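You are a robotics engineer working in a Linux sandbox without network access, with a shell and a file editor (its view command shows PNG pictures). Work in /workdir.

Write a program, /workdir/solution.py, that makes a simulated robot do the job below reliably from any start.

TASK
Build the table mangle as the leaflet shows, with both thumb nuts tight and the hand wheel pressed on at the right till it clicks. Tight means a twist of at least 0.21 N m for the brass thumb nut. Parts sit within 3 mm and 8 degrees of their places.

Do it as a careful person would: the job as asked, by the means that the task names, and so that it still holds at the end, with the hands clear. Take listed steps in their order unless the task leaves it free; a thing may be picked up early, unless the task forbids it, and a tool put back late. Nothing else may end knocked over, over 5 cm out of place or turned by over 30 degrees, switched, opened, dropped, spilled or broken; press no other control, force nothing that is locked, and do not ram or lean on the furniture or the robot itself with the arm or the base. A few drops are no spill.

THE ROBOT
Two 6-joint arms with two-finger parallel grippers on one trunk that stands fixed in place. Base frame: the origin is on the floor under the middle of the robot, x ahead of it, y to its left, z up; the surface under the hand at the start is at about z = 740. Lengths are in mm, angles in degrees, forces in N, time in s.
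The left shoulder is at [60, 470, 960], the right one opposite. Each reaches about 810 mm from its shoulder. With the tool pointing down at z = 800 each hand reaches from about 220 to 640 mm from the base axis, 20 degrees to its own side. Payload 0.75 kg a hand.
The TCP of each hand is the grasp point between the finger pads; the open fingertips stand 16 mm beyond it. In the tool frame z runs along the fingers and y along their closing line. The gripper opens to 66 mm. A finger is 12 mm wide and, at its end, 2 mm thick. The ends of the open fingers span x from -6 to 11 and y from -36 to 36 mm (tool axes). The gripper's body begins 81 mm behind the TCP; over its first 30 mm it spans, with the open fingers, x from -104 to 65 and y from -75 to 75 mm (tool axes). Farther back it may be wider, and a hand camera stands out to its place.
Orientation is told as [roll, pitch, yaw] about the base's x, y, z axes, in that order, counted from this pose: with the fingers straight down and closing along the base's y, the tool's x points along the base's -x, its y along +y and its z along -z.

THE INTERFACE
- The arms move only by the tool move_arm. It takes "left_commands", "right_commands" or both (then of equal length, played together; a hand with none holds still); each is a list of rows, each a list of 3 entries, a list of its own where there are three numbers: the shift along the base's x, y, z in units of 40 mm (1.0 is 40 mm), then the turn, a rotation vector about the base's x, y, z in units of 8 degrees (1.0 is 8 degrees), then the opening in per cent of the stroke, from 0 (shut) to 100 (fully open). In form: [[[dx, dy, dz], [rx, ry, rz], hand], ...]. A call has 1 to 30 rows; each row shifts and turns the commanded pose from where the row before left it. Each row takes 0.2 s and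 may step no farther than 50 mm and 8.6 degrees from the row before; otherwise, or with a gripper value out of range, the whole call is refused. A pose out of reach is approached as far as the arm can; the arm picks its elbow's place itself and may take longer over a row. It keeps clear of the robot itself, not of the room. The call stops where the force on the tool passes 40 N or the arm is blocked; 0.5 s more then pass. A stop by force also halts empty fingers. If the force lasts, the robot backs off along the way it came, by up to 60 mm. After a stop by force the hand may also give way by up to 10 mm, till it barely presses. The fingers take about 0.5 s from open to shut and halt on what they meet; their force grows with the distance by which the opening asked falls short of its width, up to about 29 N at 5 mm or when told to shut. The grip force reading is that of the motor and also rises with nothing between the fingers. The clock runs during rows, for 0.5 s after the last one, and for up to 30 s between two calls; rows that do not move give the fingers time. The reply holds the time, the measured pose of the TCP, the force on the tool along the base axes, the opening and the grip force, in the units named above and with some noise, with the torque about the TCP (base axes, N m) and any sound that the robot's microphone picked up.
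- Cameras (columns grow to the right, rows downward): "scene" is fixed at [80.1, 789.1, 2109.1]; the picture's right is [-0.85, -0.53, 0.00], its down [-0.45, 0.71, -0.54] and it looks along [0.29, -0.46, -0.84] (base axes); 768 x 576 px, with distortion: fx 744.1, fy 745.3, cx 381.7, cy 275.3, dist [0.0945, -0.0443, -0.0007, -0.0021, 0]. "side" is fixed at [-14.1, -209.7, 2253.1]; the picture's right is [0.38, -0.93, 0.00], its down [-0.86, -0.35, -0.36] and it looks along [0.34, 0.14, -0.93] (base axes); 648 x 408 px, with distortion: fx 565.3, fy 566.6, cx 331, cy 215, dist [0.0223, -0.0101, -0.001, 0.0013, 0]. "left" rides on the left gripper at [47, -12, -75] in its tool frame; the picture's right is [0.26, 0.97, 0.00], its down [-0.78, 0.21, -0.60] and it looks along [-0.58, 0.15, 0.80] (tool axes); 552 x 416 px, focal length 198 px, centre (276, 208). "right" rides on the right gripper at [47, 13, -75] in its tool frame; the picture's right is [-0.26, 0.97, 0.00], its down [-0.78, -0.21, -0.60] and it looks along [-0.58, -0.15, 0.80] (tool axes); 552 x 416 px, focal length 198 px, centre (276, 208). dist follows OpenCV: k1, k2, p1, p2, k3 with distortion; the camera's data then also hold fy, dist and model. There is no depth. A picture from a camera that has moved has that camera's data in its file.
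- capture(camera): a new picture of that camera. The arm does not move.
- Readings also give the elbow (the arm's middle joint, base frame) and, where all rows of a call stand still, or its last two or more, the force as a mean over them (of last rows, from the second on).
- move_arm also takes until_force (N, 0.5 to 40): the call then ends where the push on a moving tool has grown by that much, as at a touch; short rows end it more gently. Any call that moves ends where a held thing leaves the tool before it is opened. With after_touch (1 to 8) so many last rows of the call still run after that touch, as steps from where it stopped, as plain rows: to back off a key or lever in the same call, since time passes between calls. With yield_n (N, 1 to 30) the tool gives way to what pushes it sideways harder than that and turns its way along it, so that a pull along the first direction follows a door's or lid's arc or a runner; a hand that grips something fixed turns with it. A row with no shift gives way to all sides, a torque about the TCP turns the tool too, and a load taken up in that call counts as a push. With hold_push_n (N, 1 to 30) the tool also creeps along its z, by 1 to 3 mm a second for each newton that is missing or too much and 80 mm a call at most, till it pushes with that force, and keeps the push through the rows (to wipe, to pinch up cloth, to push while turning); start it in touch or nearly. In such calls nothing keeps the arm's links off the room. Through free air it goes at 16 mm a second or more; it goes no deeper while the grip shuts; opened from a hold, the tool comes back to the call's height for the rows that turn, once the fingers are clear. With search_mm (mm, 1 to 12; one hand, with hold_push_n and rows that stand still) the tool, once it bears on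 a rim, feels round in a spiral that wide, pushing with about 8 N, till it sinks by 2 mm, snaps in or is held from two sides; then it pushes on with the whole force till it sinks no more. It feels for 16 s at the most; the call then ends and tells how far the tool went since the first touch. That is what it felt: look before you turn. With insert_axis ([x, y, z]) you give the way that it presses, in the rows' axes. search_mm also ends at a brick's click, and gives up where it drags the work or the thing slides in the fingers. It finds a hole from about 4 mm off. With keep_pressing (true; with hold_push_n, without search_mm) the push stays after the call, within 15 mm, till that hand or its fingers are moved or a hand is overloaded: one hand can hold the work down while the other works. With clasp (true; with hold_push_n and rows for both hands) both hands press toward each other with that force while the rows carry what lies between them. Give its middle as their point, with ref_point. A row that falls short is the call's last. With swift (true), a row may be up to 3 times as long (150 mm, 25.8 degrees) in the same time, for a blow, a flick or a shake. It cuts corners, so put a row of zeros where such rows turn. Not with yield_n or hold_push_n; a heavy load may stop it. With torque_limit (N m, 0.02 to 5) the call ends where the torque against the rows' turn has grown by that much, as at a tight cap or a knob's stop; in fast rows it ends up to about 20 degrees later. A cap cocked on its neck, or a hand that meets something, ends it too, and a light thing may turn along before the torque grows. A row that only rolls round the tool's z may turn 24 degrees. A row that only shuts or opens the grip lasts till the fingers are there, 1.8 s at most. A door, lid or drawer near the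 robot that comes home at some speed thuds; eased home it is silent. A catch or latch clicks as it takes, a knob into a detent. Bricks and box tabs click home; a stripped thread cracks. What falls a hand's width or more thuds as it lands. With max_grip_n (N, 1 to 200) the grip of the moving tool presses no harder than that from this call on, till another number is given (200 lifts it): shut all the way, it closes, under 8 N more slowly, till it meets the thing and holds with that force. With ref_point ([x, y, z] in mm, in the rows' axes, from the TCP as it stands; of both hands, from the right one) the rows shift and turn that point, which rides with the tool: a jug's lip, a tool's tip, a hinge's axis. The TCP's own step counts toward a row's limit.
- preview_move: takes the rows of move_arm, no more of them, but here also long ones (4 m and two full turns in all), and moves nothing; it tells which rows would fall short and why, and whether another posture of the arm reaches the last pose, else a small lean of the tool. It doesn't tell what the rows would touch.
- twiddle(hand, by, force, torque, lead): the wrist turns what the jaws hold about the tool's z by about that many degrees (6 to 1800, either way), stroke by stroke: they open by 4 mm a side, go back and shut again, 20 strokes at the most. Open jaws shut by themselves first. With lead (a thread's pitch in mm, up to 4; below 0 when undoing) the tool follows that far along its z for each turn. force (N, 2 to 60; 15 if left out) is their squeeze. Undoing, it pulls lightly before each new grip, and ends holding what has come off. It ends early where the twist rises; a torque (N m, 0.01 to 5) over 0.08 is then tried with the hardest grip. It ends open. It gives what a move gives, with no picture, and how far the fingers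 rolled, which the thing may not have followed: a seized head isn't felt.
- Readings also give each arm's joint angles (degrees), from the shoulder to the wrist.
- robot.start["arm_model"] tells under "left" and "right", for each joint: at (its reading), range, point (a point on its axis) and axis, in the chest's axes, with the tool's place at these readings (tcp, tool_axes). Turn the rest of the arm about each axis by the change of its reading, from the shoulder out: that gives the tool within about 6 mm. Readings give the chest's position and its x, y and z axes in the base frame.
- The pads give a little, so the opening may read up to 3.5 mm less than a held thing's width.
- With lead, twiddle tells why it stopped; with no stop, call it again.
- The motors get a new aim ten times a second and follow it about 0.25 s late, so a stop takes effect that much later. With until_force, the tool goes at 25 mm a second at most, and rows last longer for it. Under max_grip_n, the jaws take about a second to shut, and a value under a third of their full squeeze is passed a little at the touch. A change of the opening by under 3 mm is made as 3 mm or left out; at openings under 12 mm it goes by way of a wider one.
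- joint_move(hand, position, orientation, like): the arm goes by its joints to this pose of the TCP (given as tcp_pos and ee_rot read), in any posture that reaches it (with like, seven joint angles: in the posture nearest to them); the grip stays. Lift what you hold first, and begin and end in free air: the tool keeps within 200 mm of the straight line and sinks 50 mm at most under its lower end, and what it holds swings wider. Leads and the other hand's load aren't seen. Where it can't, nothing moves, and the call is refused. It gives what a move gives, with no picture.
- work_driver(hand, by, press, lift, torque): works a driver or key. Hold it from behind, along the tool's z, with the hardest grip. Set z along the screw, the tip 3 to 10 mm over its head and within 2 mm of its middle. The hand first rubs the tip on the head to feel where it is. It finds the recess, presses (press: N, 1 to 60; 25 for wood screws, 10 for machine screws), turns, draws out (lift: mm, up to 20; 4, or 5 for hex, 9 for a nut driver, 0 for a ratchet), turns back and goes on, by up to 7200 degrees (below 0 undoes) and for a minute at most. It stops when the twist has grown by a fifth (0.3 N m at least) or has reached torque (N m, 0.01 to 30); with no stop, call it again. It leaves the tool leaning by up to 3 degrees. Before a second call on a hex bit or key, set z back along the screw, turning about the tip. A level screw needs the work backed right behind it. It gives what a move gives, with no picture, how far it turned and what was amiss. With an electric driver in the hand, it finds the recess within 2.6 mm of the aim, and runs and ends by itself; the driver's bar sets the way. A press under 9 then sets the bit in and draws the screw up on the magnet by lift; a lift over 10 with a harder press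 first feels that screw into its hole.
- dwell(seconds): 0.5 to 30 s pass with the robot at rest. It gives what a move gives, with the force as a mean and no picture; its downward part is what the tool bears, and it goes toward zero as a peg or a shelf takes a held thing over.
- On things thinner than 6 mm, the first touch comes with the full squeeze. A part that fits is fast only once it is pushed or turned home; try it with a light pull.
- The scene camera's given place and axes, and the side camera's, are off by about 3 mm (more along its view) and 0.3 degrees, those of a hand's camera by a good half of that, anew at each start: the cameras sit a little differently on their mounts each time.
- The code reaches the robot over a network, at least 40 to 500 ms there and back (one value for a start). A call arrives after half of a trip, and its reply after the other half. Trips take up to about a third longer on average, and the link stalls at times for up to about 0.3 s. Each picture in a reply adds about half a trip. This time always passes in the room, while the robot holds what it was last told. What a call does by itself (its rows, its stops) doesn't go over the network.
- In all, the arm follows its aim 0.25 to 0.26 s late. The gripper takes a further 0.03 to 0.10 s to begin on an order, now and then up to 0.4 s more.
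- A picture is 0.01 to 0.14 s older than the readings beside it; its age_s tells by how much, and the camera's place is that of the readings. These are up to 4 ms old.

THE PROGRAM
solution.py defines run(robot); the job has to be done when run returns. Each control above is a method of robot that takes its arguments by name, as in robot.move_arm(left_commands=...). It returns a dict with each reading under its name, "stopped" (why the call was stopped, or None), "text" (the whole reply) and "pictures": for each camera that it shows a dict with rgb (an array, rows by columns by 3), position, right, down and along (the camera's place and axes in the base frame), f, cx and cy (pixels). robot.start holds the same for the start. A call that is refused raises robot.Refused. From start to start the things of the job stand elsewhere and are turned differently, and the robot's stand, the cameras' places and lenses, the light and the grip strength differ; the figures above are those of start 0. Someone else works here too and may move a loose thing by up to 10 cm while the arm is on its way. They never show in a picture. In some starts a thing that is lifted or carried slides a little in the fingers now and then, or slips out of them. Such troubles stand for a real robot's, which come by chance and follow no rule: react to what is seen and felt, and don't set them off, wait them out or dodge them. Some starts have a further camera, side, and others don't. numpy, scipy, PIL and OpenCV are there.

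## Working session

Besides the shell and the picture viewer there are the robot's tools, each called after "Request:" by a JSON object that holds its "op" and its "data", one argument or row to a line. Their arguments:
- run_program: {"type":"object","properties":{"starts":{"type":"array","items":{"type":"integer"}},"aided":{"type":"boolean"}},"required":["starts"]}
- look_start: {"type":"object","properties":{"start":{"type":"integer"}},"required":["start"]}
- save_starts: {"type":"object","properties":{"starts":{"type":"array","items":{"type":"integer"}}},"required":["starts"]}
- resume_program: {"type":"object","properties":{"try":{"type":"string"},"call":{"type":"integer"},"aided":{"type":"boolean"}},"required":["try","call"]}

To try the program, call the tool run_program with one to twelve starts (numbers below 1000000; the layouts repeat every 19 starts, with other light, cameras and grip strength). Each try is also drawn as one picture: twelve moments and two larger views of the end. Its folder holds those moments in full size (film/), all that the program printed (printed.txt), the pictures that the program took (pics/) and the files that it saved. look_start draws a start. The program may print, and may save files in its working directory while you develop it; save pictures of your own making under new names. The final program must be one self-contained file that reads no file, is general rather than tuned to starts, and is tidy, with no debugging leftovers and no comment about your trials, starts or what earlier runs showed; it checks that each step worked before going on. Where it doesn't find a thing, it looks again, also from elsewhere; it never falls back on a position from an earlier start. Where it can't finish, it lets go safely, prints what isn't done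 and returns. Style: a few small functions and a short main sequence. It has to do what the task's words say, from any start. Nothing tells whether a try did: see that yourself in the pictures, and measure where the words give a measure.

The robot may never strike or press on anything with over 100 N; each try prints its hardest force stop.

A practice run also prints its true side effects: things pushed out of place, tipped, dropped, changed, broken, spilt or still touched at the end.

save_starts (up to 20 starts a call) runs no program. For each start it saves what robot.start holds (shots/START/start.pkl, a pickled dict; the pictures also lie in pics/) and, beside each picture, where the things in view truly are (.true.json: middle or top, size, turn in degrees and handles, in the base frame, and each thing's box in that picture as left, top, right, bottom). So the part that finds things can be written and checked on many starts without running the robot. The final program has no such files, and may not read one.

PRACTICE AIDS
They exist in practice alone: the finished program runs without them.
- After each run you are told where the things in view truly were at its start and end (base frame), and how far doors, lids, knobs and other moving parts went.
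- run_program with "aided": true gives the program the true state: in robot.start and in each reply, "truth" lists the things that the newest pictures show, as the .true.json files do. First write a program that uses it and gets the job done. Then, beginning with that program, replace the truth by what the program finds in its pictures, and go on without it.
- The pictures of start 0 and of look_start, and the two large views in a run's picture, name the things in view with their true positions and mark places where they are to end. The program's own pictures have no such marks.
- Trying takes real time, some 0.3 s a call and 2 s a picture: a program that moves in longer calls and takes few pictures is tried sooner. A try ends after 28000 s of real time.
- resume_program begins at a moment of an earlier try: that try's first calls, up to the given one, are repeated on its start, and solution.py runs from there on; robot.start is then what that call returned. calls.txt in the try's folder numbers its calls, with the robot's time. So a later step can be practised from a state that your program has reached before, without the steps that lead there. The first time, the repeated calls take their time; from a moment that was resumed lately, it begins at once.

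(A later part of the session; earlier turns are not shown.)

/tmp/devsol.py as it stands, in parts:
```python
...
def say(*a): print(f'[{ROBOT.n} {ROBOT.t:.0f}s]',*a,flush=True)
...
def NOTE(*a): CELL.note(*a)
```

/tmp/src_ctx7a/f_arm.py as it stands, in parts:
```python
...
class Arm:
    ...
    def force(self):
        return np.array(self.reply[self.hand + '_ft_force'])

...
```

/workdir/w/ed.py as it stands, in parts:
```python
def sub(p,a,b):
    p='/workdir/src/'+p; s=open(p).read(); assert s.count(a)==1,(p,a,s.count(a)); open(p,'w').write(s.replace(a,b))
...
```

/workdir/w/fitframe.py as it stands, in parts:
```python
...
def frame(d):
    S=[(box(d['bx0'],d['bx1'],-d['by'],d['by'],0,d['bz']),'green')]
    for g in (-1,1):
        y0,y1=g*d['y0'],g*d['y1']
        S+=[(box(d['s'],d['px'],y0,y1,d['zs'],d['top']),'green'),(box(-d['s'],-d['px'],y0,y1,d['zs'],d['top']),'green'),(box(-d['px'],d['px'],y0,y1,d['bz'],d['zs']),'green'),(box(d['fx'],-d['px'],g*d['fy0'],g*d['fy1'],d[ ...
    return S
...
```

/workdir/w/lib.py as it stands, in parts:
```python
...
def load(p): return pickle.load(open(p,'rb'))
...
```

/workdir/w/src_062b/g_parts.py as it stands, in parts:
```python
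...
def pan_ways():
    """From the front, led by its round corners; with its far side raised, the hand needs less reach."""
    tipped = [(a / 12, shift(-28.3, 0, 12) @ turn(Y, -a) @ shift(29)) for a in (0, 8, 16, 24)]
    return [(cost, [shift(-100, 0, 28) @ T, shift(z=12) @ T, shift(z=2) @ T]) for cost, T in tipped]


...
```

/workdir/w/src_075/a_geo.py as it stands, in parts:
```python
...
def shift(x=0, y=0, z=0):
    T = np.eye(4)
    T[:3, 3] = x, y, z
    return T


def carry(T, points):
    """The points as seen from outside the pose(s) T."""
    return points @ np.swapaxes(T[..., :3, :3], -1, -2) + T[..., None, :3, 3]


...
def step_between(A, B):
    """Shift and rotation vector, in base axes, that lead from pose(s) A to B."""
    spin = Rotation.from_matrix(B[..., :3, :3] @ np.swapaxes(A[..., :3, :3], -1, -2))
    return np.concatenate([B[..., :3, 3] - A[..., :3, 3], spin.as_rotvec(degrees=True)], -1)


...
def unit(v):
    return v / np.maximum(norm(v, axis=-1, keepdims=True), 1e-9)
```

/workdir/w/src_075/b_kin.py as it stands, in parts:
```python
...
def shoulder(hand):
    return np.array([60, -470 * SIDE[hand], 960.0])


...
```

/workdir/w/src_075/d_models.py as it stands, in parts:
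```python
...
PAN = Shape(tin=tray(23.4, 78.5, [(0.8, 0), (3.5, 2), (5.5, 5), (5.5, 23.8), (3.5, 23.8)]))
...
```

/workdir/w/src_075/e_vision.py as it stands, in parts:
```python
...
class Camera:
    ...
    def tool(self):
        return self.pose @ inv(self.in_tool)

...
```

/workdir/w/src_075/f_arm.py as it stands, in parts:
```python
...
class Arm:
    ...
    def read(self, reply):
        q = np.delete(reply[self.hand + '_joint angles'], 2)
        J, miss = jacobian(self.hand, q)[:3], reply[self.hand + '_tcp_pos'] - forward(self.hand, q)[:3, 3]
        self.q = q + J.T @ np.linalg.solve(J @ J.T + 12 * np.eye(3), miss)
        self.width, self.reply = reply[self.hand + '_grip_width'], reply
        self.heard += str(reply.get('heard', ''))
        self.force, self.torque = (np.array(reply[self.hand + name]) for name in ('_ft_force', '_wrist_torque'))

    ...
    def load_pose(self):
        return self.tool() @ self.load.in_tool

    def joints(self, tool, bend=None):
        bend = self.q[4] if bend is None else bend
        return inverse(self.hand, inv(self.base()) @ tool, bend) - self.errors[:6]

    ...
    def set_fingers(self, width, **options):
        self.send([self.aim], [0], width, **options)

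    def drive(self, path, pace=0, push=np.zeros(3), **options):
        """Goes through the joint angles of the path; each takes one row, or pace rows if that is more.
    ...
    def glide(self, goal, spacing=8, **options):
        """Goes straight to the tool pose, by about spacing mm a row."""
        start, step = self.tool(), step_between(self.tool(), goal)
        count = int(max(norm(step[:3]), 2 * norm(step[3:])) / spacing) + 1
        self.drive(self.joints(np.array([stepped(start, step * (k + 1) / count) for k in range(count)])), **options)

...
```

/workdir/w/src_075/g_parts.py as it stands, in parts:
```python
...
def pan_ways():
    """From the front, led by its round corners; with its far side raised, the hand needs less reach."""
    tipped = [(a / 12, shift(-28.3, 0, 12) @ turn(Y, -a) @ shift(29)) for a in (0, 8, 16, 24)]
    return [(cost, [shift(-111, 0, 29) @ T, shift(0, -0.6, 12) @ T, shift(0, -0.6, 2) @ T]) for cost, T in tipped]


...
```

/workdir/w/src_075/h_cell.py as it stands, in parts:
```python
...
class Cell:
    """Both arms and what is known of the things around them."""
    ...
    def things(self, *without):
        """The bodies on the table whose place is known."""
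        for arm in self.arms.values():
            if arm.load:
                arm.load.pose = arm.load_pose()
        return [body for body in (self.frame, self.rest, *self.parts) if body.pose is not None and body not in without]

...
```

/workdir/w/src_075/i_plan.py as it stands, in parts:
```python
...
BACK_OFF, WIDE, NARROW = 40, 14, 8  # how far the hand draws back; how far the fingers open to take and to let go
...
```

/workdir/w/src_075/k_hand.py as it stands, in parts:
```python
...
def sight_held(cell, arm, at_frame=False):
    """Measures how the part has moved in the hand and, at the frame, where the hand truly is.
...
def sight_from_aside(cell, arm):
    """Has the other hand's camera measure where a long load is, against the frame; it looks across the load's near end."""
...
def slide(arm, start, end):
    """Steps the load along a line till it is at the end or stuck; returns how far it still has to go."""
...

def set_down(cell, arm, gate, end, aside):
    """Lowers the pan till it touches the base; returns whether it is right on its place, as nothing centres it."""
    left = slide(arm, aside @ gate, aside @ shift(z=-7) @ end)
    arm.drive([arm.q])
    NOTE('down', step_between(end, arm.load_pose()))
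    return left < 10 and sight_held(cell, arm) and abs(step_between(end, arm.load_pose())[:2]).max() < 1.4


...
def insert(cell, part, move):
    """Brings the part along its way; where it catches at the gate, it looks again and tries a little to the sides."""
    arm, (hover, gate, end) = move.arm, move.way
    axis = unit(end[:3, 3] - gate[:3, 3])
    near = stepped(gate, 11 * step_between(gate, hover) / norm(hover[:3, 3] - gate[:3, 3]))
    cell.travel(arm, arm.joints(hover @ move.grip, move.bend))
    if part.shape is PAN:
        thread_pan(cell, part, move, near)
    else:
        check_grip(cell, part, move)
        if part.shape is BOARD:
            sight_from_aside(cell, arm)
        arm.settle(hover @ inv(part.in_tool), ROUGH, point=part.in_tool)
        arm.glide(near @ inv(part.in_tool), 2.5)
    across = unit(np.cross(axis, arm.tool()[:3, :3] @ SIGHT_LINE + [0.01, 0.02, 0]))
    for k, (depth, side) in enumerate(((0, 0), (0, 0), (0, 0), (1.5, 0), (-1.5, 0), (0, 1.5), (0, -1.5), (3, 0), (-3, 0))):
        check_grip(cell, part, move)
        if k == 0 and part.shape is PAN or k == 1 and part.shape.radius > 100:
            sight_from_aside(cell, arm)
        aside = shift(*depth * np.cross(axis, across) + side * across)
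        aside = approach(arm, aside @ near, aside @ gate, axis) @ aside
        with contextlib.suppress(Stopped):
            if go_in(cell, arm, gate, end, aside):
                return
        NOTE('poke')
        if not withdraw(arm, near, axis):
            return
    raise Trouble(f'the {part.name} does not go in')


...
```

```bash
cd /workdir && cat w/hooks.py w/job.py w/go.sh && cat src/f_arm.py
```

```text
# ---- DEV HOOKS
import pickle,time,traceback,sys,os
np.set_printoptions(precision=1,suppress=True,linewidth=200,legacy='1.25')
_src=open('/workdir/w/P.py').read(); exec(_src[_src.index('def draw('):])
class Rec:
    def __init__(s,robot):
        s._r=robot; s.start=robot.start; s.Refused=robot.Refused; s.log=[('start',{},s.pack(robot.start))]; s.n=0; s.t=0; s.truth=robot.start.get('truth')
    def pack(s,r):
        r=dict(r)
        if r.get('pictures'): r['pictures']={k:{**p,'rgb':cv2.imencode('.png',p['rgb'],[cv2.IMWRITE_PNG_COMPRESSION,1])[1]} for k,p in r['pictures'].items() if k in SIDE}
        return r
    def __getattr__(s,name):
        def call(**kw):
            try: r=getattr(s._r,name)(**kw)
            except s.Refused as e: s.log.append((name,kw,{'refused':str(e)})); say('REFUSED',name,e,np.array(kw.get('like',0))); raise
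            s.n+=1; s.t=r.get('t',s.t); s.log.append((name,kw,s.pack(r)))
            if r.get('heard') or r.get('stopped'): say('EVENT',r.get('heard'),r.get('stopped'))
            if r.get('truth'): s.truth=r['truth']
            return r
        return call
def recorded(body):
    def run(robot):
        R=robot if type(robot).__name__=='Replay' else Rec(robot); globals()['ROBOT']=R; t=time.process_time()
        try: body(R)
        except Exception: traceback.print_exc(file=sys.stdout)
        print('cpu',round(time.process_time()-t),'calls',R.n)
        if R is not robot: [pickle.dump(R.log[i:i+350],open(f'log_{i//350:02d}.pkl','wb')) for i in range(0,len(R.log),350)]; pickle.dump(FITS,open('fits.pkl','wb')); print('\n'*3000)
    return run
def say(*a): print(f'[{ROBOT.n} {ROBOT.t:.0f}s]',*a,flush=True)
def desc(o):
    T=o.way[-1]@o.grip; q=o.arm.joints(np.array(o.way)@o.grip,o.bend)
    return f"{o.kind}:{o.arm.hand[0]} c{o.cost:.1f} w{o.width:.0f} t{np.degrees(np.arccos(-T[2,2])):.0f} az{np.degrees(np.arctan2(T[1,2],T[0,2])):.0f}{'v^'[int(T[2,0]>0)]} L{leeway(q).min():.0f} z{o.way[-1][2,3]-740:.0f}"+(' >'+desc(o.taker) if o.taker else '')
SHEET=[]
def note(cell,kind,*a):
    if kind=='search': say('search',a[0].name,[round(m,2) for m,_ in a[1][:4]],a[1] and round(a[1][0][1].score,2),a[1] and xyz(a[1][0][1].pose))
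    elif kind=='move': say(desc(a[0]))
    elif len(a)==3 and isinstance(a[2],Fit):
        body,view,fit=a; say(kind,getattr(body,'name',''),view.hand,f'{fit.score:.2f} {fit.met}',fit.step,'sd',np.sqrt(np.diag(inv(fit.weight))))
        b=body if kind=='frame' else fit.body
        try: SHEET.append(draw(view,[b],cell.things(body),size=330,pad=25,text=f'{ROBOT.n} {kind} {fit.score:.2f}'))
        except Exception as e: pass
    else: say(kind,*a)
Cell.note=note
def flush_sheet(name):
    if SHEET: tile(SHEET[:25],f'sheet_{name}.jpg',5); del SHEET[:25]
    if SHEET: flush_sheet(name+'b')
def snapshot(cell,k):
    names={id(p):i for i,p in enumerate(cell.parts)}
    arms={h:{**{n:v for n,v in a.__dict__.items() if n not in('robot','load','reply')},'load':names.get(id(a.load))} for h,a in cell.arms.items()}
    parts=[{n:v for n,v in p.__dict__.items() if n in('pose','in_tool','held_width','seated','last_seen','turns_done')}|{'tracing':p.tracing and (tuple(p.tracing.shape),p.tracing.pose)} for p in cell.parts]
    pickle.dump(dict(arms=arms,parts=parts,frame=cell.frame.pose,rest=cell.rest.pose,home=cell.rest_home,k=k,n=ROBOT.n,start=START,v=2),open(f'snap_{k}.pkl','wb')); say('== SNAP',k)
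def restore(path,robot=None):
    import types
    S=pickle.load(open(path,'rb')); c=Cell(types.SimpleNamespace(start=S['start'])); c.robot=robot; globals()['START']=S['start']
    if 'v' not in S: S['parts'][:2]=S['parts'][1::-1]
    for p,d in zip(c.parts,S['parts']):
        p.__dict__.update(d)
        if p.tracing: p.tracing=Body(Tracing(*p.tracing[0]),p.tracing[1])
    for h,a in c.arms.items():
        a.__dict__.update({n:v for n,v in S['arms'][h].items() if n not in('band','wound','wound_doubt')}); a.robot=robot; robot and a.read(robot.start); a.aim=S['arms'][h].get('aim',forward(h,a.q)); a.load=None if a.load is None else c.parts[a.load]
    c.frame.pose=c.table.pose=S['frame']; c.rest.pose=S['rest']; c.rest_home=S.get('home',S['rest']); c.unseen=[Body(LEAFLET_ZONE,c.frame.pose)]
    if robot: robot.n=S['n']
    return c,S['k']
def begin(robot,resume=None):
    if resume: return restore(resume,robot)
    globals()['START']={**{k:v for k,v in robot.start.items() if k!='pictures'},'pictures':{h:{**robot.start['pictures'][h],'rgb':None} for h in SIDE}}
    c=Cell(robot); c.find_frame(); say('frame',xyz(c.frame.pose),len(c.sightings),[a.errors for a in c.arms.values()]); del SHEET[:]
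    find_parts(c); return c,0
FITS=[]; _note=Cell.note; _look=Cell.look
def look2(cell,arm):
    v=_look(cell,arm); v.level=arm.table_tone; v.first_pose=v.pose; v.n=ROBOT.n; return v
def note2(cell,kind,*a):
    if len(a)==3 and isinstance(a[2],Fit):
        body,v,fit=a; arm=cell.arms[v.hand]
        FITS.append(dict(n=ROBOT.n,kind=kind,name=getattr(body,'name','frame'),part=cell.parts.index(body) if body in cell.parts else -1,before=body.pose,pose=fit.pose,score=fit.score,
            view={k:x for k,x in v.__dict__.items() if k not in('rgb','tones','shares')},poses=[p.pose for p in cell.parts],frame=cell.frame.pose,rest=cell.rest.pose,tool=arm.tool()))
    elif kind in('width','poke','misfit'): FITS.append(dict(n=ROBOT.n,kind=kind))
    _note(cell,kind,*a)
Cell.note=note2; Cell.look=look2
_init=Cell.__init__
def init2(cell,robot): globals()['CELL']=cell; _init(cell,robot)
Cell.__init__=init2
def NOTE(*a): CELL.note(*a)
def job(robot):
    c,k0=begin(robot,RESUME); FIX(c)
    for k,step in enumerate(steps()):
        if k<k0 or k in SKIP: continue
        snapshot(c,k)
        if k>LAST: return
        say('=====',k,step.name,step.side)
        try: carry_out(c,step)
        except Trouble as t:
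            say('FAILED',t); snapshot(c,100+k); return
        finally: flush_sheet(str(k))
    clear_hands(c); say('ALL DONE')
RESUME=None; LAST=99; SKIP=[]; FIX=lambda c:None
run=recorded(job)
#!/bin/bash
# usage: go.sh 'python config lines'
cd /workdir; (cat w/job.py; echo "$1") > w/cur.py; python w/build.py w/cur.py
# ---------------------------------------------------------------- moving one arm

STROKE = 66.0
ROW_GRAIN = np.repeat([0.1, 0.01], 3)  # to which the robot rounds a row's shift and turn
ARM_WEIGHTS = np.array([9.5, 6.9, 3.7])  # N, lumped at the elbow, the wrist and the TCP
SOFTNESS = np.array([0, 0.171, 0.14, 0.53, 0.4, 0])  # degrees that each joint sags under 1 N m
GIVE = np.array([0.8, 0.27, 0.3, 1.2, 0.37, 0])  # the same for what the hand pushes against
FRICTION, FRICTION_GROWTH = np.array([0.07, 0.29, 0.45, 0.19, 0.2, 0.14]), np.array([0, 0.082, 0, 0, 0, 0])
MOST_STRAIN = 11.2  # N m; near this torque the shoulder rises slowly, beyond it not at all
MOST_WAIST_TORQUE = 7.7
ROUGH, FINE = np.array([4, 4, 6, 2, 2, 2]), np.array([1.5, 1.5, 2, 1.5, 1.5, 1.5])


class Stopped(Trouble):
    """The robot ended a move because something resisted."""


class Arm:
    """One arm. Poses are true ones; joint angles are as the arm reads them.

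    A joint sags under its load, and only moves once its aim is far enough ahead to overcome
    its friction; so all aims lead by that much."""

    def __init__(self, robot, hand):
        self.robot, self.hand = robot, hand
        self.errors, self.drift, self.opening, self.load, self.heard = np.zeros(15), np.eye(4), 100, None, ''
        self.read(robot.start)
        self.forget_aim()
        picture = robot.start['pictures'][hand]
        self.focal, self.centre = picture['f'], np.array([picture['cx'], picture['cy']])
        self.mount = inv(forward(hand, self.q)) @ camera_pose(picture)
        self.table_tone = None

    def read(self, reply):
        q = np.delete(reply[self.hand + '_joint angles'], 2)
        J, miss = jacobian(self.hand, q)[:3], reply[self.hand + '_tcp_pos'] - forward(self.hand, q)[:3, 3]
        self.q = q + J.T @ np.linalg.solve(J @ J.T + 12 * np.eye(3), miss)
        self.width, self.reply = reply[self.hand + '_grip_width'], reply
        self.heard += str(reply.get('heard', ''))
        self.force, self.torque = (np.array(reply[self.hand + name]) for name in ('_ft_force', '_wrist_torque'))

    def base(self):
        return self.drift @ shift(*self.errors[12:])

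    def tool(self, q=None):
        return self.base() @ forward(self.hand, (self.q if q is None else q) + self.errors[:6])

    def load_pose(self):
        return self.tool() @ self.load.in_tool

    def joints(self, tool, bend=None):
        bend = self.q[4] if bend is None else bend
        return inverse(self.hand, inv(self.base()) @ tool, bend) - self.errors[:6]

    def camera_in_tool(self):
        return self.mount @ pose_of(self.errors[6:12])

    def pieces(self, q, width):
        """Shapes of the arm, with their poses at joint angles q and the spacing to test them at."""
        upper, fore, _, tool = (self.base() @ link for link in links(self.hand, q + self.errors[:6]))
        return [(UPPER_LINK, upper, 25), (FORE_LINK, fore, 12), *hand_pieces(self.hand, tool, width)]

    def bodies(self):
        return [Body(shape, pose) for shape, pose, _ in self.pieces(self.q, self.width)]

    def torques(self, q, load=None):
        """What each joint has to bear against gravity."""
        load = load or self.load
        nudged = links(self.hand, np.asarray(q)[..., None, :] + 0.01 * np.eye(7, 6))[1:]
        energy = np.stack([link[..., 2, 3] for link in nudged], -1) @ (ARM_WEIGHTS + [0, 0, load.weight if load else 0])
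        return np.degrees(energy[..., :6] - energy[..., 6:]) / 10

    def strain(self, q, load=None):
        return -self.torques(q, load)[..., 1]

    def aims(self, q, heading):
        """Joint aims that leave the arm at q, each joint having last moved the way of its heading."""
        torques = self.torques(q)
        return q + SOFTNESS * torques + heading * (FRICTION + FRICTION_GROWTH * abs(torques))

    def forget_aim(self):
        self.aim, self.aim_known, self.heading = forward(self.hand, self.q), False, np.zeros(6)

    def take_in(self, reply):
        self.read(reply)
        if reply['stopped'] or 'out of reach' in reply['text']:
            self.forget_aim()
        if why := reply['stopped']:
            raise (Trouble if 'left the tool' in why else Stopped)(f'the {self.hand} arm was {why}')

    def send(self, aims, lengths, fingers=None, **options):
        """Sets the fingers, if asked, and plays rows that lead through the poses; each takes at least its length in rows."""
        rows = []
        if fingers is not None:
            self.opening = float(np.clip(100 * fingers / STROKE, 0, 100))
            rows.append([[0, 0, 0], [0, 0, 0], self.opening])
        for aim, length in zip(aims, lengths):
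            step = step_between(self.aim, aim)
            for left in range(int(max(norm(step[:3]) / 48, norm(step[3:]) / 8.3, length)) + 1, 0, -1):
                step = np.round(step_between(self.aim, aim) / left / ROW_GRAIN) * ROW_GRAIN
                rows.append([(step[:3] / 40).tolist(), (step[3:] / 8).tolist(), self.opening])
                self.aim = stepped(self.aim, step)
        for i in range(0, len(rows), 30):
            try:
                self.take_in(self.robot.move_arm(**{self.hand + '_commands': rows[i:i + 30]}, **options))
            except self.robot.Refused as refusal:
                self.forget_aim()
                raise Trouble(f'the {self.hand} arm refused a move: {refusal}')

    def set_fingers(self, width, **options):
        self.send([self.aim], [0], width, **options)

    def drive(self, path, pace=0, push=np.zeros(3), **options):
        """Goes through the joint angles of the path; each takes one row, or pace rows if that is more.

        The joints lead by as much more as they give way when the hand exerts the force push."""
        path = np.array(path)
        if np.isnan(path).any() or abs(np.diff([self.q, *path], axis=0)).max() > 45:
            raise Trouble(f'the {self.hand} arm cannot go that way')
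        if not self.aim_known:
            self.joint_move(self.q)
        steps, headings = np.diff([self.q, *path], axis=0), []
        for step in steps:
            self.heading = np.where(abs(step) > 0.04 / len(path), np.sign(step), self.heading * 0.5 ** (1 / len(path)))
            headings.append(self.heading)
        rising_rate = np.maximum(2.2 * (MOST_STRAIN + 0.3 - self.strain(path)), 0.3)
        lead = GIVE * np.degrees(push @ jacobian(self.hand, path[-1])[:3]) / 1000
        self.send(forward(self.hand, self.aims(path, np.array(headings)) + lead),
                  np.maximum(-steps[:, 1] / rising_rate, pace - 1), **options)

    def joint_move(self, q):
        """Returns whether the robot took the move."""
        heading = np.clip(q - self.q, -1, 1)
        aim = self.aims(q, heading)
        tool = forward(self.hand, aim)
        angles = Rotation.from_matrix((tool @ turn(Y, 180))[:3, :3]).as_euler('xyz', degrees=True)
        try:
            reply = self.robot.joint_move(hand=self.hand, position=tool[:3, 3].tolist(),
                                          orientation=angles.tolist(), like=np.insert(aim, 2, 0).tolist())
        except self.robot.Refused:
            return False
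        self.aim, self.aim_known, self.heading = tool, True, heading
        self.take_in(reply)
        return True

    def swing(self, q):
        """Goes straight through joint space to joint angles nearby; by rows where the shoulder needs time."""
        heavy = q[1] < self.q[1] - 2 and self.strain([self.q, q]).max() > 8.7
        if heavy or not self.joint_move(q):
            self.drive(fill_in([self.q, q], 30)[1:])
        if abs(q - self.q).max() > 40:
            raise Trouble(f'the {self.hand} arm did not get where it was sent')

    def glide(self, goal, spacing=8, **options):
        """Goes straight to the tool pose, by about spacing mm a row."""
        start, step = self.tool(), step_between(self.tool(), goal)
        count = int(max(norm(step[:3]), 2 * norm(step[3:])) / spacing) + 1
        self.drive(self.joints(np.array([stepped(start, step * (k + 1) / count) for k in range(count)])), **options)

    def settle(self, goal, within=FINE, tries=6, point=np.eye(4)):
        """Corrects until the pose point, which rides with the tool, is where the goal puts it.

        Returns the step that is left."""
        for k in range(tries + 1):
            here = self.tool() @ point
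            miss = step_between(here, goal @ point)
            if norm(miss / within) < 1 or k == tries:
                return miss
            J = step_between(here, self.tool(self.q + 0.01 * np.eye(6)) @ point).T / 0.01 / within[:, None]
            damping = np.diag([1, 3, 1, 1, 1, 1]) * 0.06 / within[3] ** 2
            self.drive([self.q + np.linalg.solve(J.T @ J + damping, J.T @ (miss / within))])


def hand_pieces(hand, tool, width):
    return [(PALM[hand], tool, 9), *[(FINGER, pose, 4) for pose in finger_poses(tool, width)]]
```

View /workdir/runs/075_start160/sheet_0.jpg

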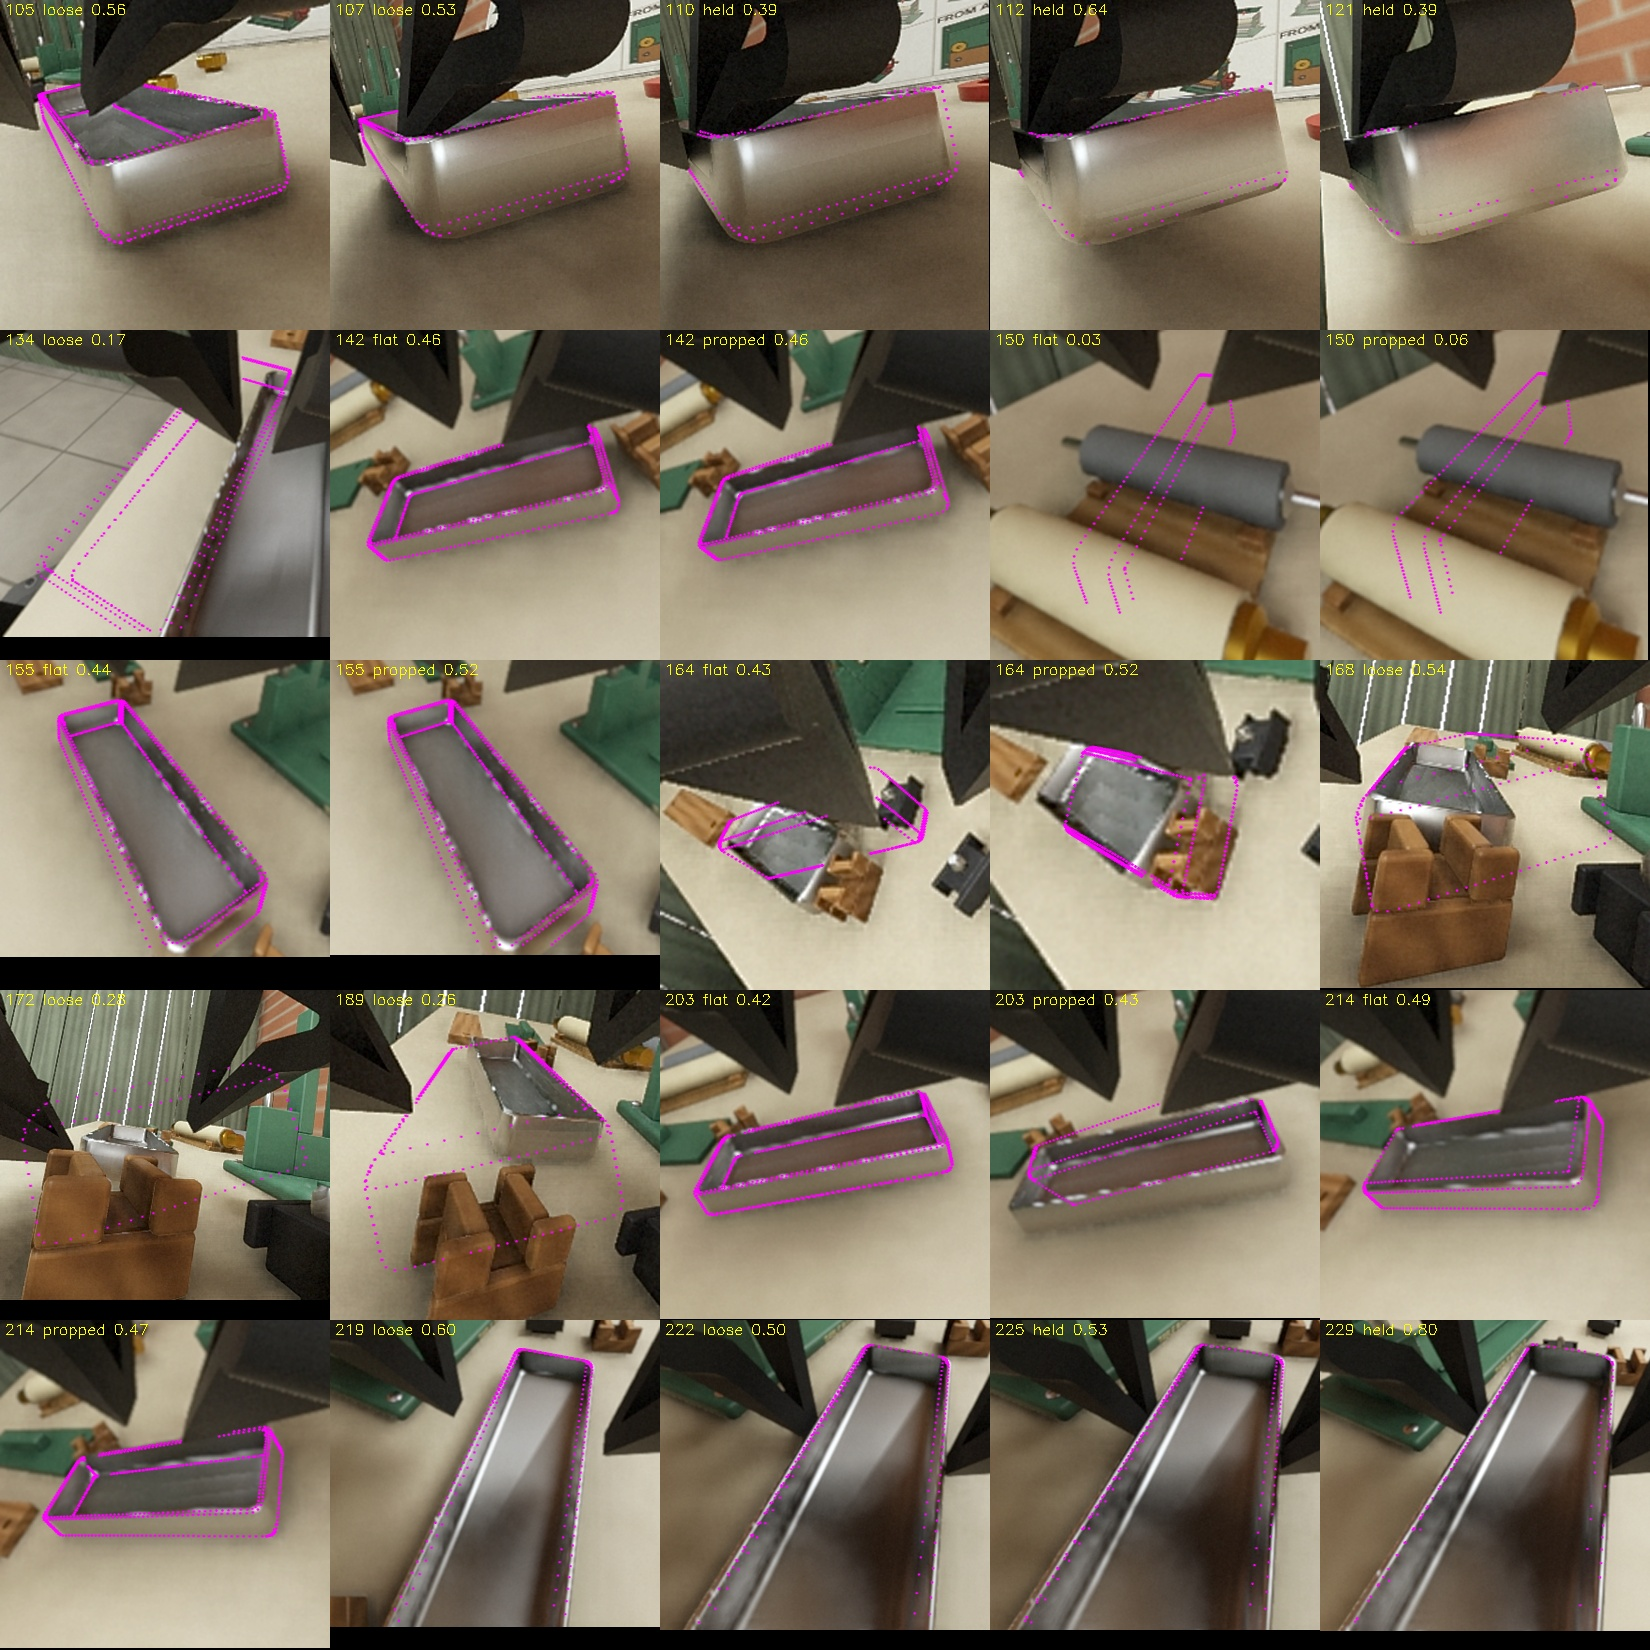

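```bash
cd /workdir && sed -n 1,249p src/h_cell.py | sed -n 1,140p; ls shots | head -3; cat shots/$(ls shots | head -1)/pics/*scene.true.json | head -c 900
```

```text
# ---------------------------------------------------------------- the work cell

PARKED = np.array([0, -10, 75, 0, 100, 0.0])
ERROR_DOUBT = np.array([1.3, 0.7, 0.7, 3.5, 1.8, 4, 1.2, 1.2, 2.2, 0.15, 0.15, 0.15, 2.2, 2.2, 1.5])
SIGHT_DOUBT, GUESS_DOUBT = np.repeat([0.5, 0.15], 3), np.repeat([18, 4], 3)


class Cell:
    """Both arms and what is known of the things around them."""

    def __init__(self, robot):
        self.robot, self.random = robot, np.random.default_rng(0)
        self.arms = {hand: Arm(robot, hand) for hand in SIDE}
        self.frame, self.table, self.rest = Body(FRAME), Body(TABLE), Body(REST)
        self.parts, self.sightings, self.unseen, self.rest_home = make_parts(), [], [], None

    def other(self, arm):
        return self.arms['left' if arm.hand == 'right' else 'right']

    def holder(self, part):
        return next((arm for arm in self.arms.values() if arm.load is part), None)

    def things(self, *without):
        """The bodies on the table whose place is known."""
        for arm in self.arms.values():
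            if arm.load:
                arm.load.pose = arm.load_pose()
        return [body for body in (self.frame, self.rest, *self.parts) if body.pose is not None and body not in without]

    def screens(self, arm, *without):
        """The bodies that may hide something from the arm's camera."""
        return self.things(*without) + self.other(arm).bodies()

    def room(self, arm, q, width=None, far=25, with_other=True):
        """Least distance of the arm and its load from all else, for each row of joint angles."""
        pieces = arm.pieces(q, arm.width if width is None else width)
        fixed = self.things(arm.load) + [self.table, PLATFORM] + self.unseen
        others = self.other(arm).bodies() if with_other else []
        least = [gaps(shape, poses, fixed, spacing, far) for shape, poses, spacing in pieces]
        least += [gaps(shape, poses, others, 25, far + 15) - 15 for shape, poses, _ in pieces]
        if arm.load:
            carried = arm.tool(q) @ arm.load.in_tool
            least.append(gaps(arm.load.shape, carried, fixed + others, 5, far))
            least.append(gaps(arm.load.shape, inv(pieces[1][1]) @ carried, [Body(FORE_LINK, np.eye(4))], 12, far))
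        return np.min(least, axis=0)

    def is_free(self, arm, a, b, margin):
        """Whether the arm keeps its distance on the straight way between two rows of joint angles."""
        q = fill_in([a, *stages(a, b)], 14)
        if b[1] < a[1] - 1 and arm.strain(q).max() > max(MOST_STRAIN, arm.strain(a) + 0.03):
            return False
        need = min(margin, self.room(arm, q[[0, -1]], far=margin + 3).min() - 2)
        return all((self.room(arm, q[k::4], far=margin + 1) > need).all() for k in range(min(4, len(q))))

    def way_out(self, arm, q, margin):
        """Joint angles at which the arm has more room, the tool having gone straight there from q."""
        tool, start = arm.tool(q), self.room(arm, q[None], far=margin)[0]
        if start >= margin:
            return q
        usual = np.array([[0, 0, 1], -tool[:3, 2]])
        directions = unit(np.vstack([usual, usual.mean(0) + 0.5 * self.random.normal(size=(30, 3))]))
        tools = np.tile(tool, (len(directions), 17, 1, 1))
        tools[..., :3, 3] += directions[:, None] * np.arange(0, 170, 10)[:, None]
        ways = arm.joints(tools, q[4])
        room = self.room(arm, np.nan_to_num(ways).reshape(-1, 6), far=margin).reshape(len(ways), -1)
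        fine = (room > start - 1) & (leeway(ways) > min(leeway(q) - 1, 2))
        merit = room - np.cumsum(np.where(fine, 0.1 + 1 / np.maximum(room, 1), np.inf), axis=1)
        return ways[np.unravel_index(merit.argmax(), merit.shape)]

    def corners(self, arm, start, goal, margin):
        """The corners of a free way between two rows of joint angles; ways grow from both ends till they can be joined."""
        outs, ins = [[start]], [[goal]]
        if self.is_free(arm, start, goal, margin):
            return [goal]
        for k in range(200):
            for ways in (outs, ins):
                way = ways[0 if k < 25 else self.random.integers(len(ways))]
                q = self.wander(way[-1], k)
                if self.room(arm, q[None], far=margin)[0] >= margin and self.is_free(arm, way[-1], q, margin):
                    ways.append([*way, q])
                    if self.is_free(arm, outs[-1][-1], ins[-1][-1], margin):
                        return outs[-1][1:] + ins[-1][::-1]
        raise NoWay(f'no free way for the {arm.hand} arm')

    def travel(self, arm, goal, margin=20):
        """Takes the arm to the joint angles: straight out of a tight place, and straight into one."""
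        if np.isnan(goal).any():
            raise NoWay(f'the {arm.hand} arm cannot reach that far')
        arm.drift = np.eye(4)
        start, end = (self.way_out(arm, q, margin + 2) for q in (arm.q, goal))
        corners = self.corners(arm, start, end, margin)
        if abs(start - arm.q).max() > 0.1:
            arm.glide(arm.tool(start), 14)
        for a, b in itertools.pairwise([start, *corners]):
            for q in stages(a, b):
                arm.swing(q)
        if abs(end - goal).max() > 0.1:
            arm.glide(arm.tool(goal), 14)

    def wander(self, q, k):
        """Joint angles near q: above and behind it at first, and ever more random as k grows."""
        lift = 6 + 3 * min(k, 8) if k < 25 else self.random.uniform(-8, 16)
        q = q + [0, -lift, 0.3 * lift, 0, 0, 0] + self.random.normal(size=6) * min(max(k - 2, 0), 15)
        q[4] = np.copysign(max(abs(q[4]), 12), q[4])
        return np.clip(q, [-100, max(8 - q[2] / 2, -45), 20, -165, -95, -165], [100, 68, 150, 165, 115, 165])

    def park(self, arm):
        if abs(arm.q - PARKED).max() > 8:
            self.travel(arm, PARKED)

    def viewpoints(self, arm, target, distances, count=1500, steepest=85, flattest=25):
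        """Joint angles at which the camera looks at the target point from about those distances."""
        u = self.random.uniform
        aim = turn(Z, u(0, 360, count)) @ turn(Y, 90 + u(flattest, steepest, count))
        aim[:, :3, 3] = target - aim[:, :3, 2] * u(*distances, (count, 1))
        cameras = aim @ turn(Z, u(0, 360, count)) @ turn(X, u(-25, -5, count))
        q = arm.joints(cameras @ inv(arm.camera_in_tool()), 1)
        return q[leeway(q) > 4]

    def go_look(self, arm, points, distances, cost=None, margin=25, without=(), **limits):
        """Moves the camera to where it sees most of the points, and takes a picture."""
        q = self.viewpoints(arm, points.mean(0), distances, **limits)
        costs = cost(q) if cost else norm((q - arm.q) * [1.5, 1.5, 1, 0.7, 0.7, 0.5], axis=1) / 400
        for first in range(0, len(q), 120):
            order = np.argsort(costs)[first:first + 120]
            order = order[self.room(arm, q[order], far=margin + 1) > margin][:25]
            if len(order):
                break
        else:
            raise NoWay(f'no place for the {arm.hand} camera to look from')
        screens = self.screens(arm, *without)
        best = min(order, key=lambda i: costs[i] - Camera(arm, arm.tool(q[i])).shows(points, screens).mean())
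        try:
            self.travel(arm, q[best], min(margin, 15 + margin / 2))
        except Stopped as stop:
            print(stop)
        return self.look(arm)

    def look(self, arm):
        """Takes a picture, once the arm has come to rest."""
0
1
10
{"time_s": 0.0, "things": [{"name": "drip pan", "centre": [410.0, -278.0, 752.0], "size": [168.0, 58.0, 24.0], "yaw": -63.0, "tilt": 0, "foot_top_z": [740.0, 764.0], "box": [490, 174, 508, 234]}, {"name": "wooden bearing", "centre": [466.0, 154.0, 753.0], "size": [25.0, 36.0, 27.0], "yaw": -93.0, "tilt": 0, "foot_top_z": [740.0, 767.0], "box": [374, 322, 395, 345]}, {"name": "pressure block", "centre": [441.0, 81.0, 754.0], "size": [25.0, 36.0, 29.0], "yaw": -85.0, "tilt": 0, "foot_top_z": [740.0, 769.0], "box": [402, 303, 423, 322]}, {"name": "rubber buffer", "centre": [371.0, -65.0, 752.0], "size": [22.0, 22.0, 24.0], "yaw": -70.0, "tilt": 0, "foot_top_z": [740.0, 764.0], "box": [469, 271, 481, 286]}, {"name": "wooden bearing", "centre": [387.0, 205.0, 753.0], "size": [25.0, 36.0, 27.0], "yaw": -94.0, "tilt": 0, "foot_top_z": [740.0, 767.0], "box": [393, 359, 416, 383]}, {"name": "pres
```

```bash
cd /workdir && cat > /tmp/e.py <<'EOF'
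exec(open('/workdir/w/ed.py').read())
sub('k_hand.py','''def set_down(cell, arm, gate, end, aside):
    """Lowers the pan till it touches the base; returns whether it is right on its place, as nothing centres it."""
    left = slide(arm, aside @ gate, aside @ shift(z=-7) @ end)
    arm.drive([arm.q])
    NOTE('down', step_between(end, arm.load_pose()))
    return left < 10 and sight_held(cell, arm) and abs(step_between(end, arm.load_pose())[:2]).max() < 1.4
''','''def feel_cheeks(cell, arm):
    """Leans the pan against each cheek in turn, to learn where it is: midway between, it is centred in the frame."""
    q, stops = arm.q, []
    sideways = unit(np.cross([0, 0, 1], arm.tool()[:3, 3] - shoulder(arm.hand)))
    for push in (-2, 2):
        arm.drive([q], pace=4, push=push * sideways)
        stops.append((inv(cell.frame.pose) @ arm.load_pose())[1, 3])
        NOTE('cheek', stops[-1], arm.force)
    arm.drive([q], pace=4)
    arm.load.in_tool = inv(arm.tool()) @ shift(y=-np.mean(stops)) @ arm.load_pose()


def set_down(cell, arm, gate, end, aside):
    """Lowers the pan till it touches the base; lifts it again unless it is right on its place, as nothing centres it."""
    free = arm.force[2]
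    for depth in np.arange(2, 19, 1.5):
        arm.drive([arm.joints(shift(z=-depth) @ aside @ gate @ inv(arm.load.in_tool))])
        off = step_between(end, arm.load_pose())
        NOTE('lower', depth, off, arm.force[2] - free)
        if depth > 8 and arm.force[2] - free > 3.5:
            break
    NOTE('down', off)
    if off[2] < 3 and abs(off[1]) < 1.2 and abs(off[0] - 1) < 2.2 and sight_held(cell, arm):
        return True
    arm.glide(aside @ gate @ inv(arm.load.in_tool), 4)
    return False
''')
sub('k_hand.py','''        if k == 0 and part.shape is PAN or k == 1 and part.shape.radius > 100:
            sight_from_aside(cell, arm)
''','''        if part.shape is PAN:
            feel_cheeks(cell, arm)
        elif k == 1 and part.shape.radius > 100:
            sight_from_aside(cell, arm)
''')
sub('g_parts.py','shift(0, -0.6, 12) @ T, shift(0, -0.6, 2) @ T','shift(z=12) @ T, shift(z=2) @ T')
EOF
python /tmp/e.py
cat > w/pantruth.py <<'EOF'
LAST=0
_n3=Cell.note
def pan_truth(cell,kind):
    pan=[p for p in cell.parts if p.shape is PAN][0]; cell.things()
    t=[t for t in (ROBOT.truth or []) if t['name']=='drip pan']
    if t and pan.pose is not None:
        t=t[0]; say('TRUTH',kind,t['centre'],t['yaw'],t['tilt'],t.get('foot_top_z'),'est',carry(inv(cell.frame.pose)@pan.pose,np.array([[0,0,11.9]]))[0])
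def note3(cell,kind,*a):
    _n3(cell,kind,*a)
    if kind in('aside','down','seat','cheek'): pan_truth(cell,kind)
Cell.note=note3
def let_go(cell, arm, spare):
    cell.things()
    part, arm.load = arm.load, None
    arm.drive([arm.q]); pan_truth(cell,'relaxed')
    arm.set_fingers(part.held_width + spare); pan_truth(cell,'opened')
    arm.glide(arm.tool() @ shift(z=-BACK_OFF))
EOF
w/go.sh "$(cat w/pantruth.py)"; sed -n 140,160p src/h_cell.py
```

```text
2387 lines
        """Takes a picture, once the arm has come to rest."""
        for _ in range(5):
            view = View(arm, self.robot.capture(camera=arm.hand)['pictures'][arm.hand])
            if norm((view.as_read - arm.mount)[:3, 3]) < 0.7:
                break
            arm.read(self.robot.dwell(seconds=1))
        arm.mount = stepped(arm.mount, 0.1 * step_between(arm.mount, view.as_read))
        arm.table_tone = view.balance(self.table.pose, arm.table_tone)
        return view

    def register(self, view, rough=False):
        """Corrects the view's pose by the frame's edges in it."""
        given = self.frame, [view], self.screens(self.arms[view.hand], self.frame)
        if rough:
            fit = Fit(*given, GUESS_DOUBT, view.pose, (8, 6, 4, 3, 3, 2, 2))
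        else:
            fit = cautious_fit(*given, 1.5 * SIGHT_DOUBT, 2 * SIGHT_DOUBT, view.pose)
        view.pose = self.frame.pose @ inv(fit.pose) @ view.pose
        return fit

    def calibrate(self):
```

Request:
{"op": "run_program", "data": {
  "starts": [159,161,166,167],
  "aided": true
}}

```text
start 159: the program ran to its end; ended at 321 s after 249 calls; force stops 0; side effects: none; picture: runs/076_start159/film.png
truly, at the start (base frame, mm): drip pan middle [434.0, -296.0, 752.0], turned -84.0 degrees; wooden bearing middle [392.0, 286.0, 753.0], turned -94.0 degrees; pressure block middle [454.0, 86.0, 754.0], turned -107.0 degrees; rubber buffer middle [368.0, -106.0, 752.0], turned -67.0 degrees; wooden bearing middle [412.0, 210.0, 753.0], turned -108.0 degrees; pressure block middle [444.0, -14.0, 754.0], turned -116.0 degrees; rubber buffer middle [429.0, -107.0, 752.0], turned -113.0 degrees; grey roller middle [782.0, 300.0, 768.0], turned 159.0 degrees; cream roller middle [708.0, 343.0, 768.0], turned -21.0 degrees; top bar middle [540.0, 311.0, 753.0], turned -122.0 degrees; feed board middle [393.0, 459.0, 746.0], turned -85.0 degrees; brass thumb nut middle [532.0, -160.0, 748.0], turned -64.0 degrees; brass thumb nut middle [606.0, -300.0, 748.0], turned -74.0 degrees; hand wheel middle [633.0, -205.0, 757.0], turned -66.0 degrees
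truly, at the end (base frame, mm): drip pan middle [589.0, 100.0, 764.0], turned -90.0 degrees; wooden bearing middle [392.0, 286.0, 753.0], turned -94.0 degrees; pressure block middle [454.0, 86.0, 754.0], turned -107.0 degrees; rubber buffer middle [368.0, -106.0, 752.0], turned -67.0 degrees; wooden bearing middle [412.0, 210.0, 753.0], turned -108.0 degrees; pressure block middle [444.0, -14.0, 754.0], turned -116.0 degrees; rubber buffer middle [429.0, -107.0, 752.0], turned -113.0 degrees; grey roller middle [782.0, 300.0, 768.0], turned 159.0 degrees; cream roller middle [708.0, 343.0, 768.0], turned -21.0 degrees; top bar middle [540.0, 311.0, 753.0], turned -122.0 degrees; feed board middle [393.0, 459.0, 746.0], turned -85.0 degrees; brass thumb nut middle [532.0, -160.0, 748.0], turned -64.0 degrees; brass thumb nut middle [606.0, -300.0, 748.0], turned -74.0 degrees; hand wheel middle [633.0, -205.0, 757.0], turned -66.0 degrees; roller rest middle [747.0, 328.0, 748.0], turned -111.0 degrees

start 161: the program ran to its end; ended at 482 s after 312 calls; force stops 0; side effects: none; picture: runs/076_start161/film.png
truly, at the start (base frame, mm): drip pan middle [406.0, -242.0, 752.0], turned -71.0 degrees; wooden bearing middle [403.0, 238.0, 753.0], turned -113.0 degrees; pressure block middle [461.0, 62.0, 754.0], turned -89.0 degrees; rubber buffer middle [457.0, -19.0, 752.0], turned -68.0 degrees; wooden bearing middle [431.0, 159.0, 753.0], turned -75.0 degrees; pressure block middle [517.0, -56.0, 754.0], turned -103.0 degrees; rubber buffer middle [411.0, 12.0, 752.0], turned -67.0 degrees; grey roller middle [680.0, 407.0, 768.0], turned -161.0 degrees; cream roller middle [595.0, 393.0, 768.0], turned 19.0 degrees; top bar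 middle [473.0, 403.0, 753.0], turned -93.0 degrees; feed board middle [375.0, 394.0, 746.0], turned -94.0 degrees; brass thumb nut middle [532.0, -196.0, 748.0], turned -61.0 degrees; brass thumb nut middle [573.0, -267.0, 748.0], turned -119.0 degrees; hand wheel middle [673.0, -282.0, 757.0], turned -102.0 degrees
truly, at the end (base frame, mm): drip pan middle [589.0, 99.0, 764.0], turned 90.0 degrees; wooden bearing middle [403.0, 238.0, 753.0], turned -113.0 degrees; pressure block middle [461.0, 62.0, 754.0], turned -89.0 degrees; rubber buffer middle [457.0, -19.0, 752.0], turned -68.0 degrees; wooden bearing middle [431.0, 159.0, 753.0], turned -75.0 degrees; pressure block middle [517.0, -56.0, 754.0], turned -103.0 degrees; rubber buffer middle [411.0, 12.0, 752.0], turned -67.0 degrees; grey roller middle [680.0, 407.0, 768.0], turned -161.0 degrees; cream roller middle [595.0, 393.0, 768.0], turned 19.0 degrees; top bar middle [473.0, 403.0, 753.0], turned -93.0 degrees; feed board middle [375.0, 394.0, 746.0], turned -94.0 degrees; brass thumb nut middle [532.0, -196.0, 748.0], turned -61.0 degrees; brass thumb nut middle [573.0, -267.0, 748.0], turned -119.0 degrees; hand wheel middle [673.0, -282.0, 757.0], turned -102.0 degrees; roller rest middle [635.0, 407.0, 748.0], turned -71.0 degrees

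start 166: the program ran to its end; ended at 473 s after 320 calls; force stops 0; side effects: none; picture: runs/076_start166/film.png
truly, at the start (base frame, mm): drip pan middle [435.0, -274.0, 752.0], turned -82.0 degrees; wooden bearing middle [378.0, 265.0, 753.0], turned -115.0 degrees; pressure block middle [375.0, 80.0, 754.0], turned -64.0 degrees; rubber buffer middle [377.0, 29.0, 752.0], turned -62.0 degrees; wooden bearing middle [450.0, 195.0, 753.0], turned -61.0 degrees; pressure block middle [434.0, 85.0, 754.0], turned -81.0 degrees; rubber buffer middle [578.0, -101.0, 752.0], turned -56.0 degrees; grey roller middle [759.0, 393.0, 768.0], turned 170.0 degrees; cream roller middle [678.0, 422.0, 768.0], turned -10.0 degrees; top bar middle [535.0, 453.0, 753.0], turned -74.0 degrees; feed board middle [406.0, 472.0, 746.0], turned -86.0 degrees; brass thumb nut middle [516.0, -100.0, 748.0], turned -112.0 degrees; brass thumb nut middle [512.0, -204.0, 748.0], turned -85.0 degrees; hand wheel middle [618.0, -285.0, 757.0], turned -85.0 degrees
truly, at the end (base frame, mm): drip pan middle [590.0, 99.0, 764.0], turned -89.0 degrees; wooden bearing middle [378.0, 265.0, 753.0], turned -115.0 degrees; pressure block middle [375.0, 80.0, 754.0], turned -64.0 degrees; rubber buffer middle [377.0, 29.0, 752.0], turned -62.0 degrees; wooden bearing middle [450.0, 195.0, 753.0], turned -61.0 degrees; pressure block middle [434.0, 85.0, 754.0], turned -81.0 degrees; rubber buffer middle [578.0, -101.0, 752.0], turned -56.0 degrees; grey roller middle [759.0, 393.0, 768.0], turned 170.0 degrees; cream roller middle [678.0, 422.0, 768.0], turned -10.0 degrees; top bar middle [535.0, 453.0, 753.0], turned -74.0 degrees; feed board middle [406.0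, 472.0, 746.0], turned -86.0 degrees; brass thumb nut middle [516.0, -100.0, 748.0], turned -112.0 degrees; brass thumb nut middle [512.0, -204.0, 748.0], turned -85.0 degrees; hand wheel middle [618.0, -285.0, 757.0], turned -85.0 degrees; roller rest middle [720.0, 415.0, 748.0], turned -100.0 degrees

start 167: the program ran to its end; ended at 300 s after 212 calls; force stops 0; side effects: none; picture: runs/076_start167/film.png
truly, at the start (base frame, mm): drip pan middle [441.0, -281.0, 752.0], turned -91.0 degrees; wooden bearing middle [436.0, 258.0, 753.0], turned -52.0 degrees; pressure block middle [427.0, 69.0, 754.0], turned -103.0 degrees; rubber buffer middle [459.0, -102.0, 752.0], turned -95.0 degrees; wooden bearing middle [525.0, 191.0, 753.0], turned -79.0 degrees; pressure block middle [521.0, 107.0, 754.0], turned -63.0 degrees; rubber buffer middle [412.0, -63.0, 752.0], turned -97.0 degrees; grey roller middle [740.0, 360.0, 768.0], turned 150.0 degrees; cream roller middle [673.0, 414.0, 768.0], turned -30.0 degrees; top bar middle [535.0, 432.0, 753.0], turned -94.0 degrees; feed board middle [425.0, 422.0, 746.0], turned -86.0 degrees; brass thumb nut middle [574.0, -213.0, 748.0], turned -80.0 degrees; brass thumb nut middle [509.0, -148.0, 748.0], turned -73.0 degrees; hand wheel middle [700.0, -268.0, 757.0], turned -126.0 degrees
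truly, at the end (base frame, mm): drip pan middle [639.0, 99.0, 764.0], turned -90.0 degrees; wooden bearing middle [436.0, 258.0, 753.0], turned -52.0 degrees; pressure block middle [427.0, 69.0, 754.0], turned -103.0 degrees; rubber buffer middle [459.0, -102.0, 752.0], turned -95.0 degrees; wooden bearing middle [525.0, 191.0, 753.0], turned -79.0 degrees; pressure block middle [521.0, 107.0, 754.0], turned -63.0 degrees; rubber buffer middle [412.0, -63.0, 752.0], turned -97.0 degrees; grey roller middle [740.0, 360.0, 768.0], turned 150.0 degrees; cream roller middle [673.0, 414.0, 768.0], turned -30.0 degrees; top bar middle [535.0, 432.0, 753.0], turned -94.0 degrees; feed board middle [425.0, 422.0, 746.0], turned -86.0 degrees; brass thumb nut middle [574.0, -213.0, 748.0], turned -80.0 degrees; brass thumb nut middle [509.0, -148.0, 748.0], turned -73.0 degrees; hand wheel middle [700.0, -268.0, 757.0], turned -126.0 degrees; roller rest middle [710.0, 393.0, 748.0], turned -120.0 degrees
```

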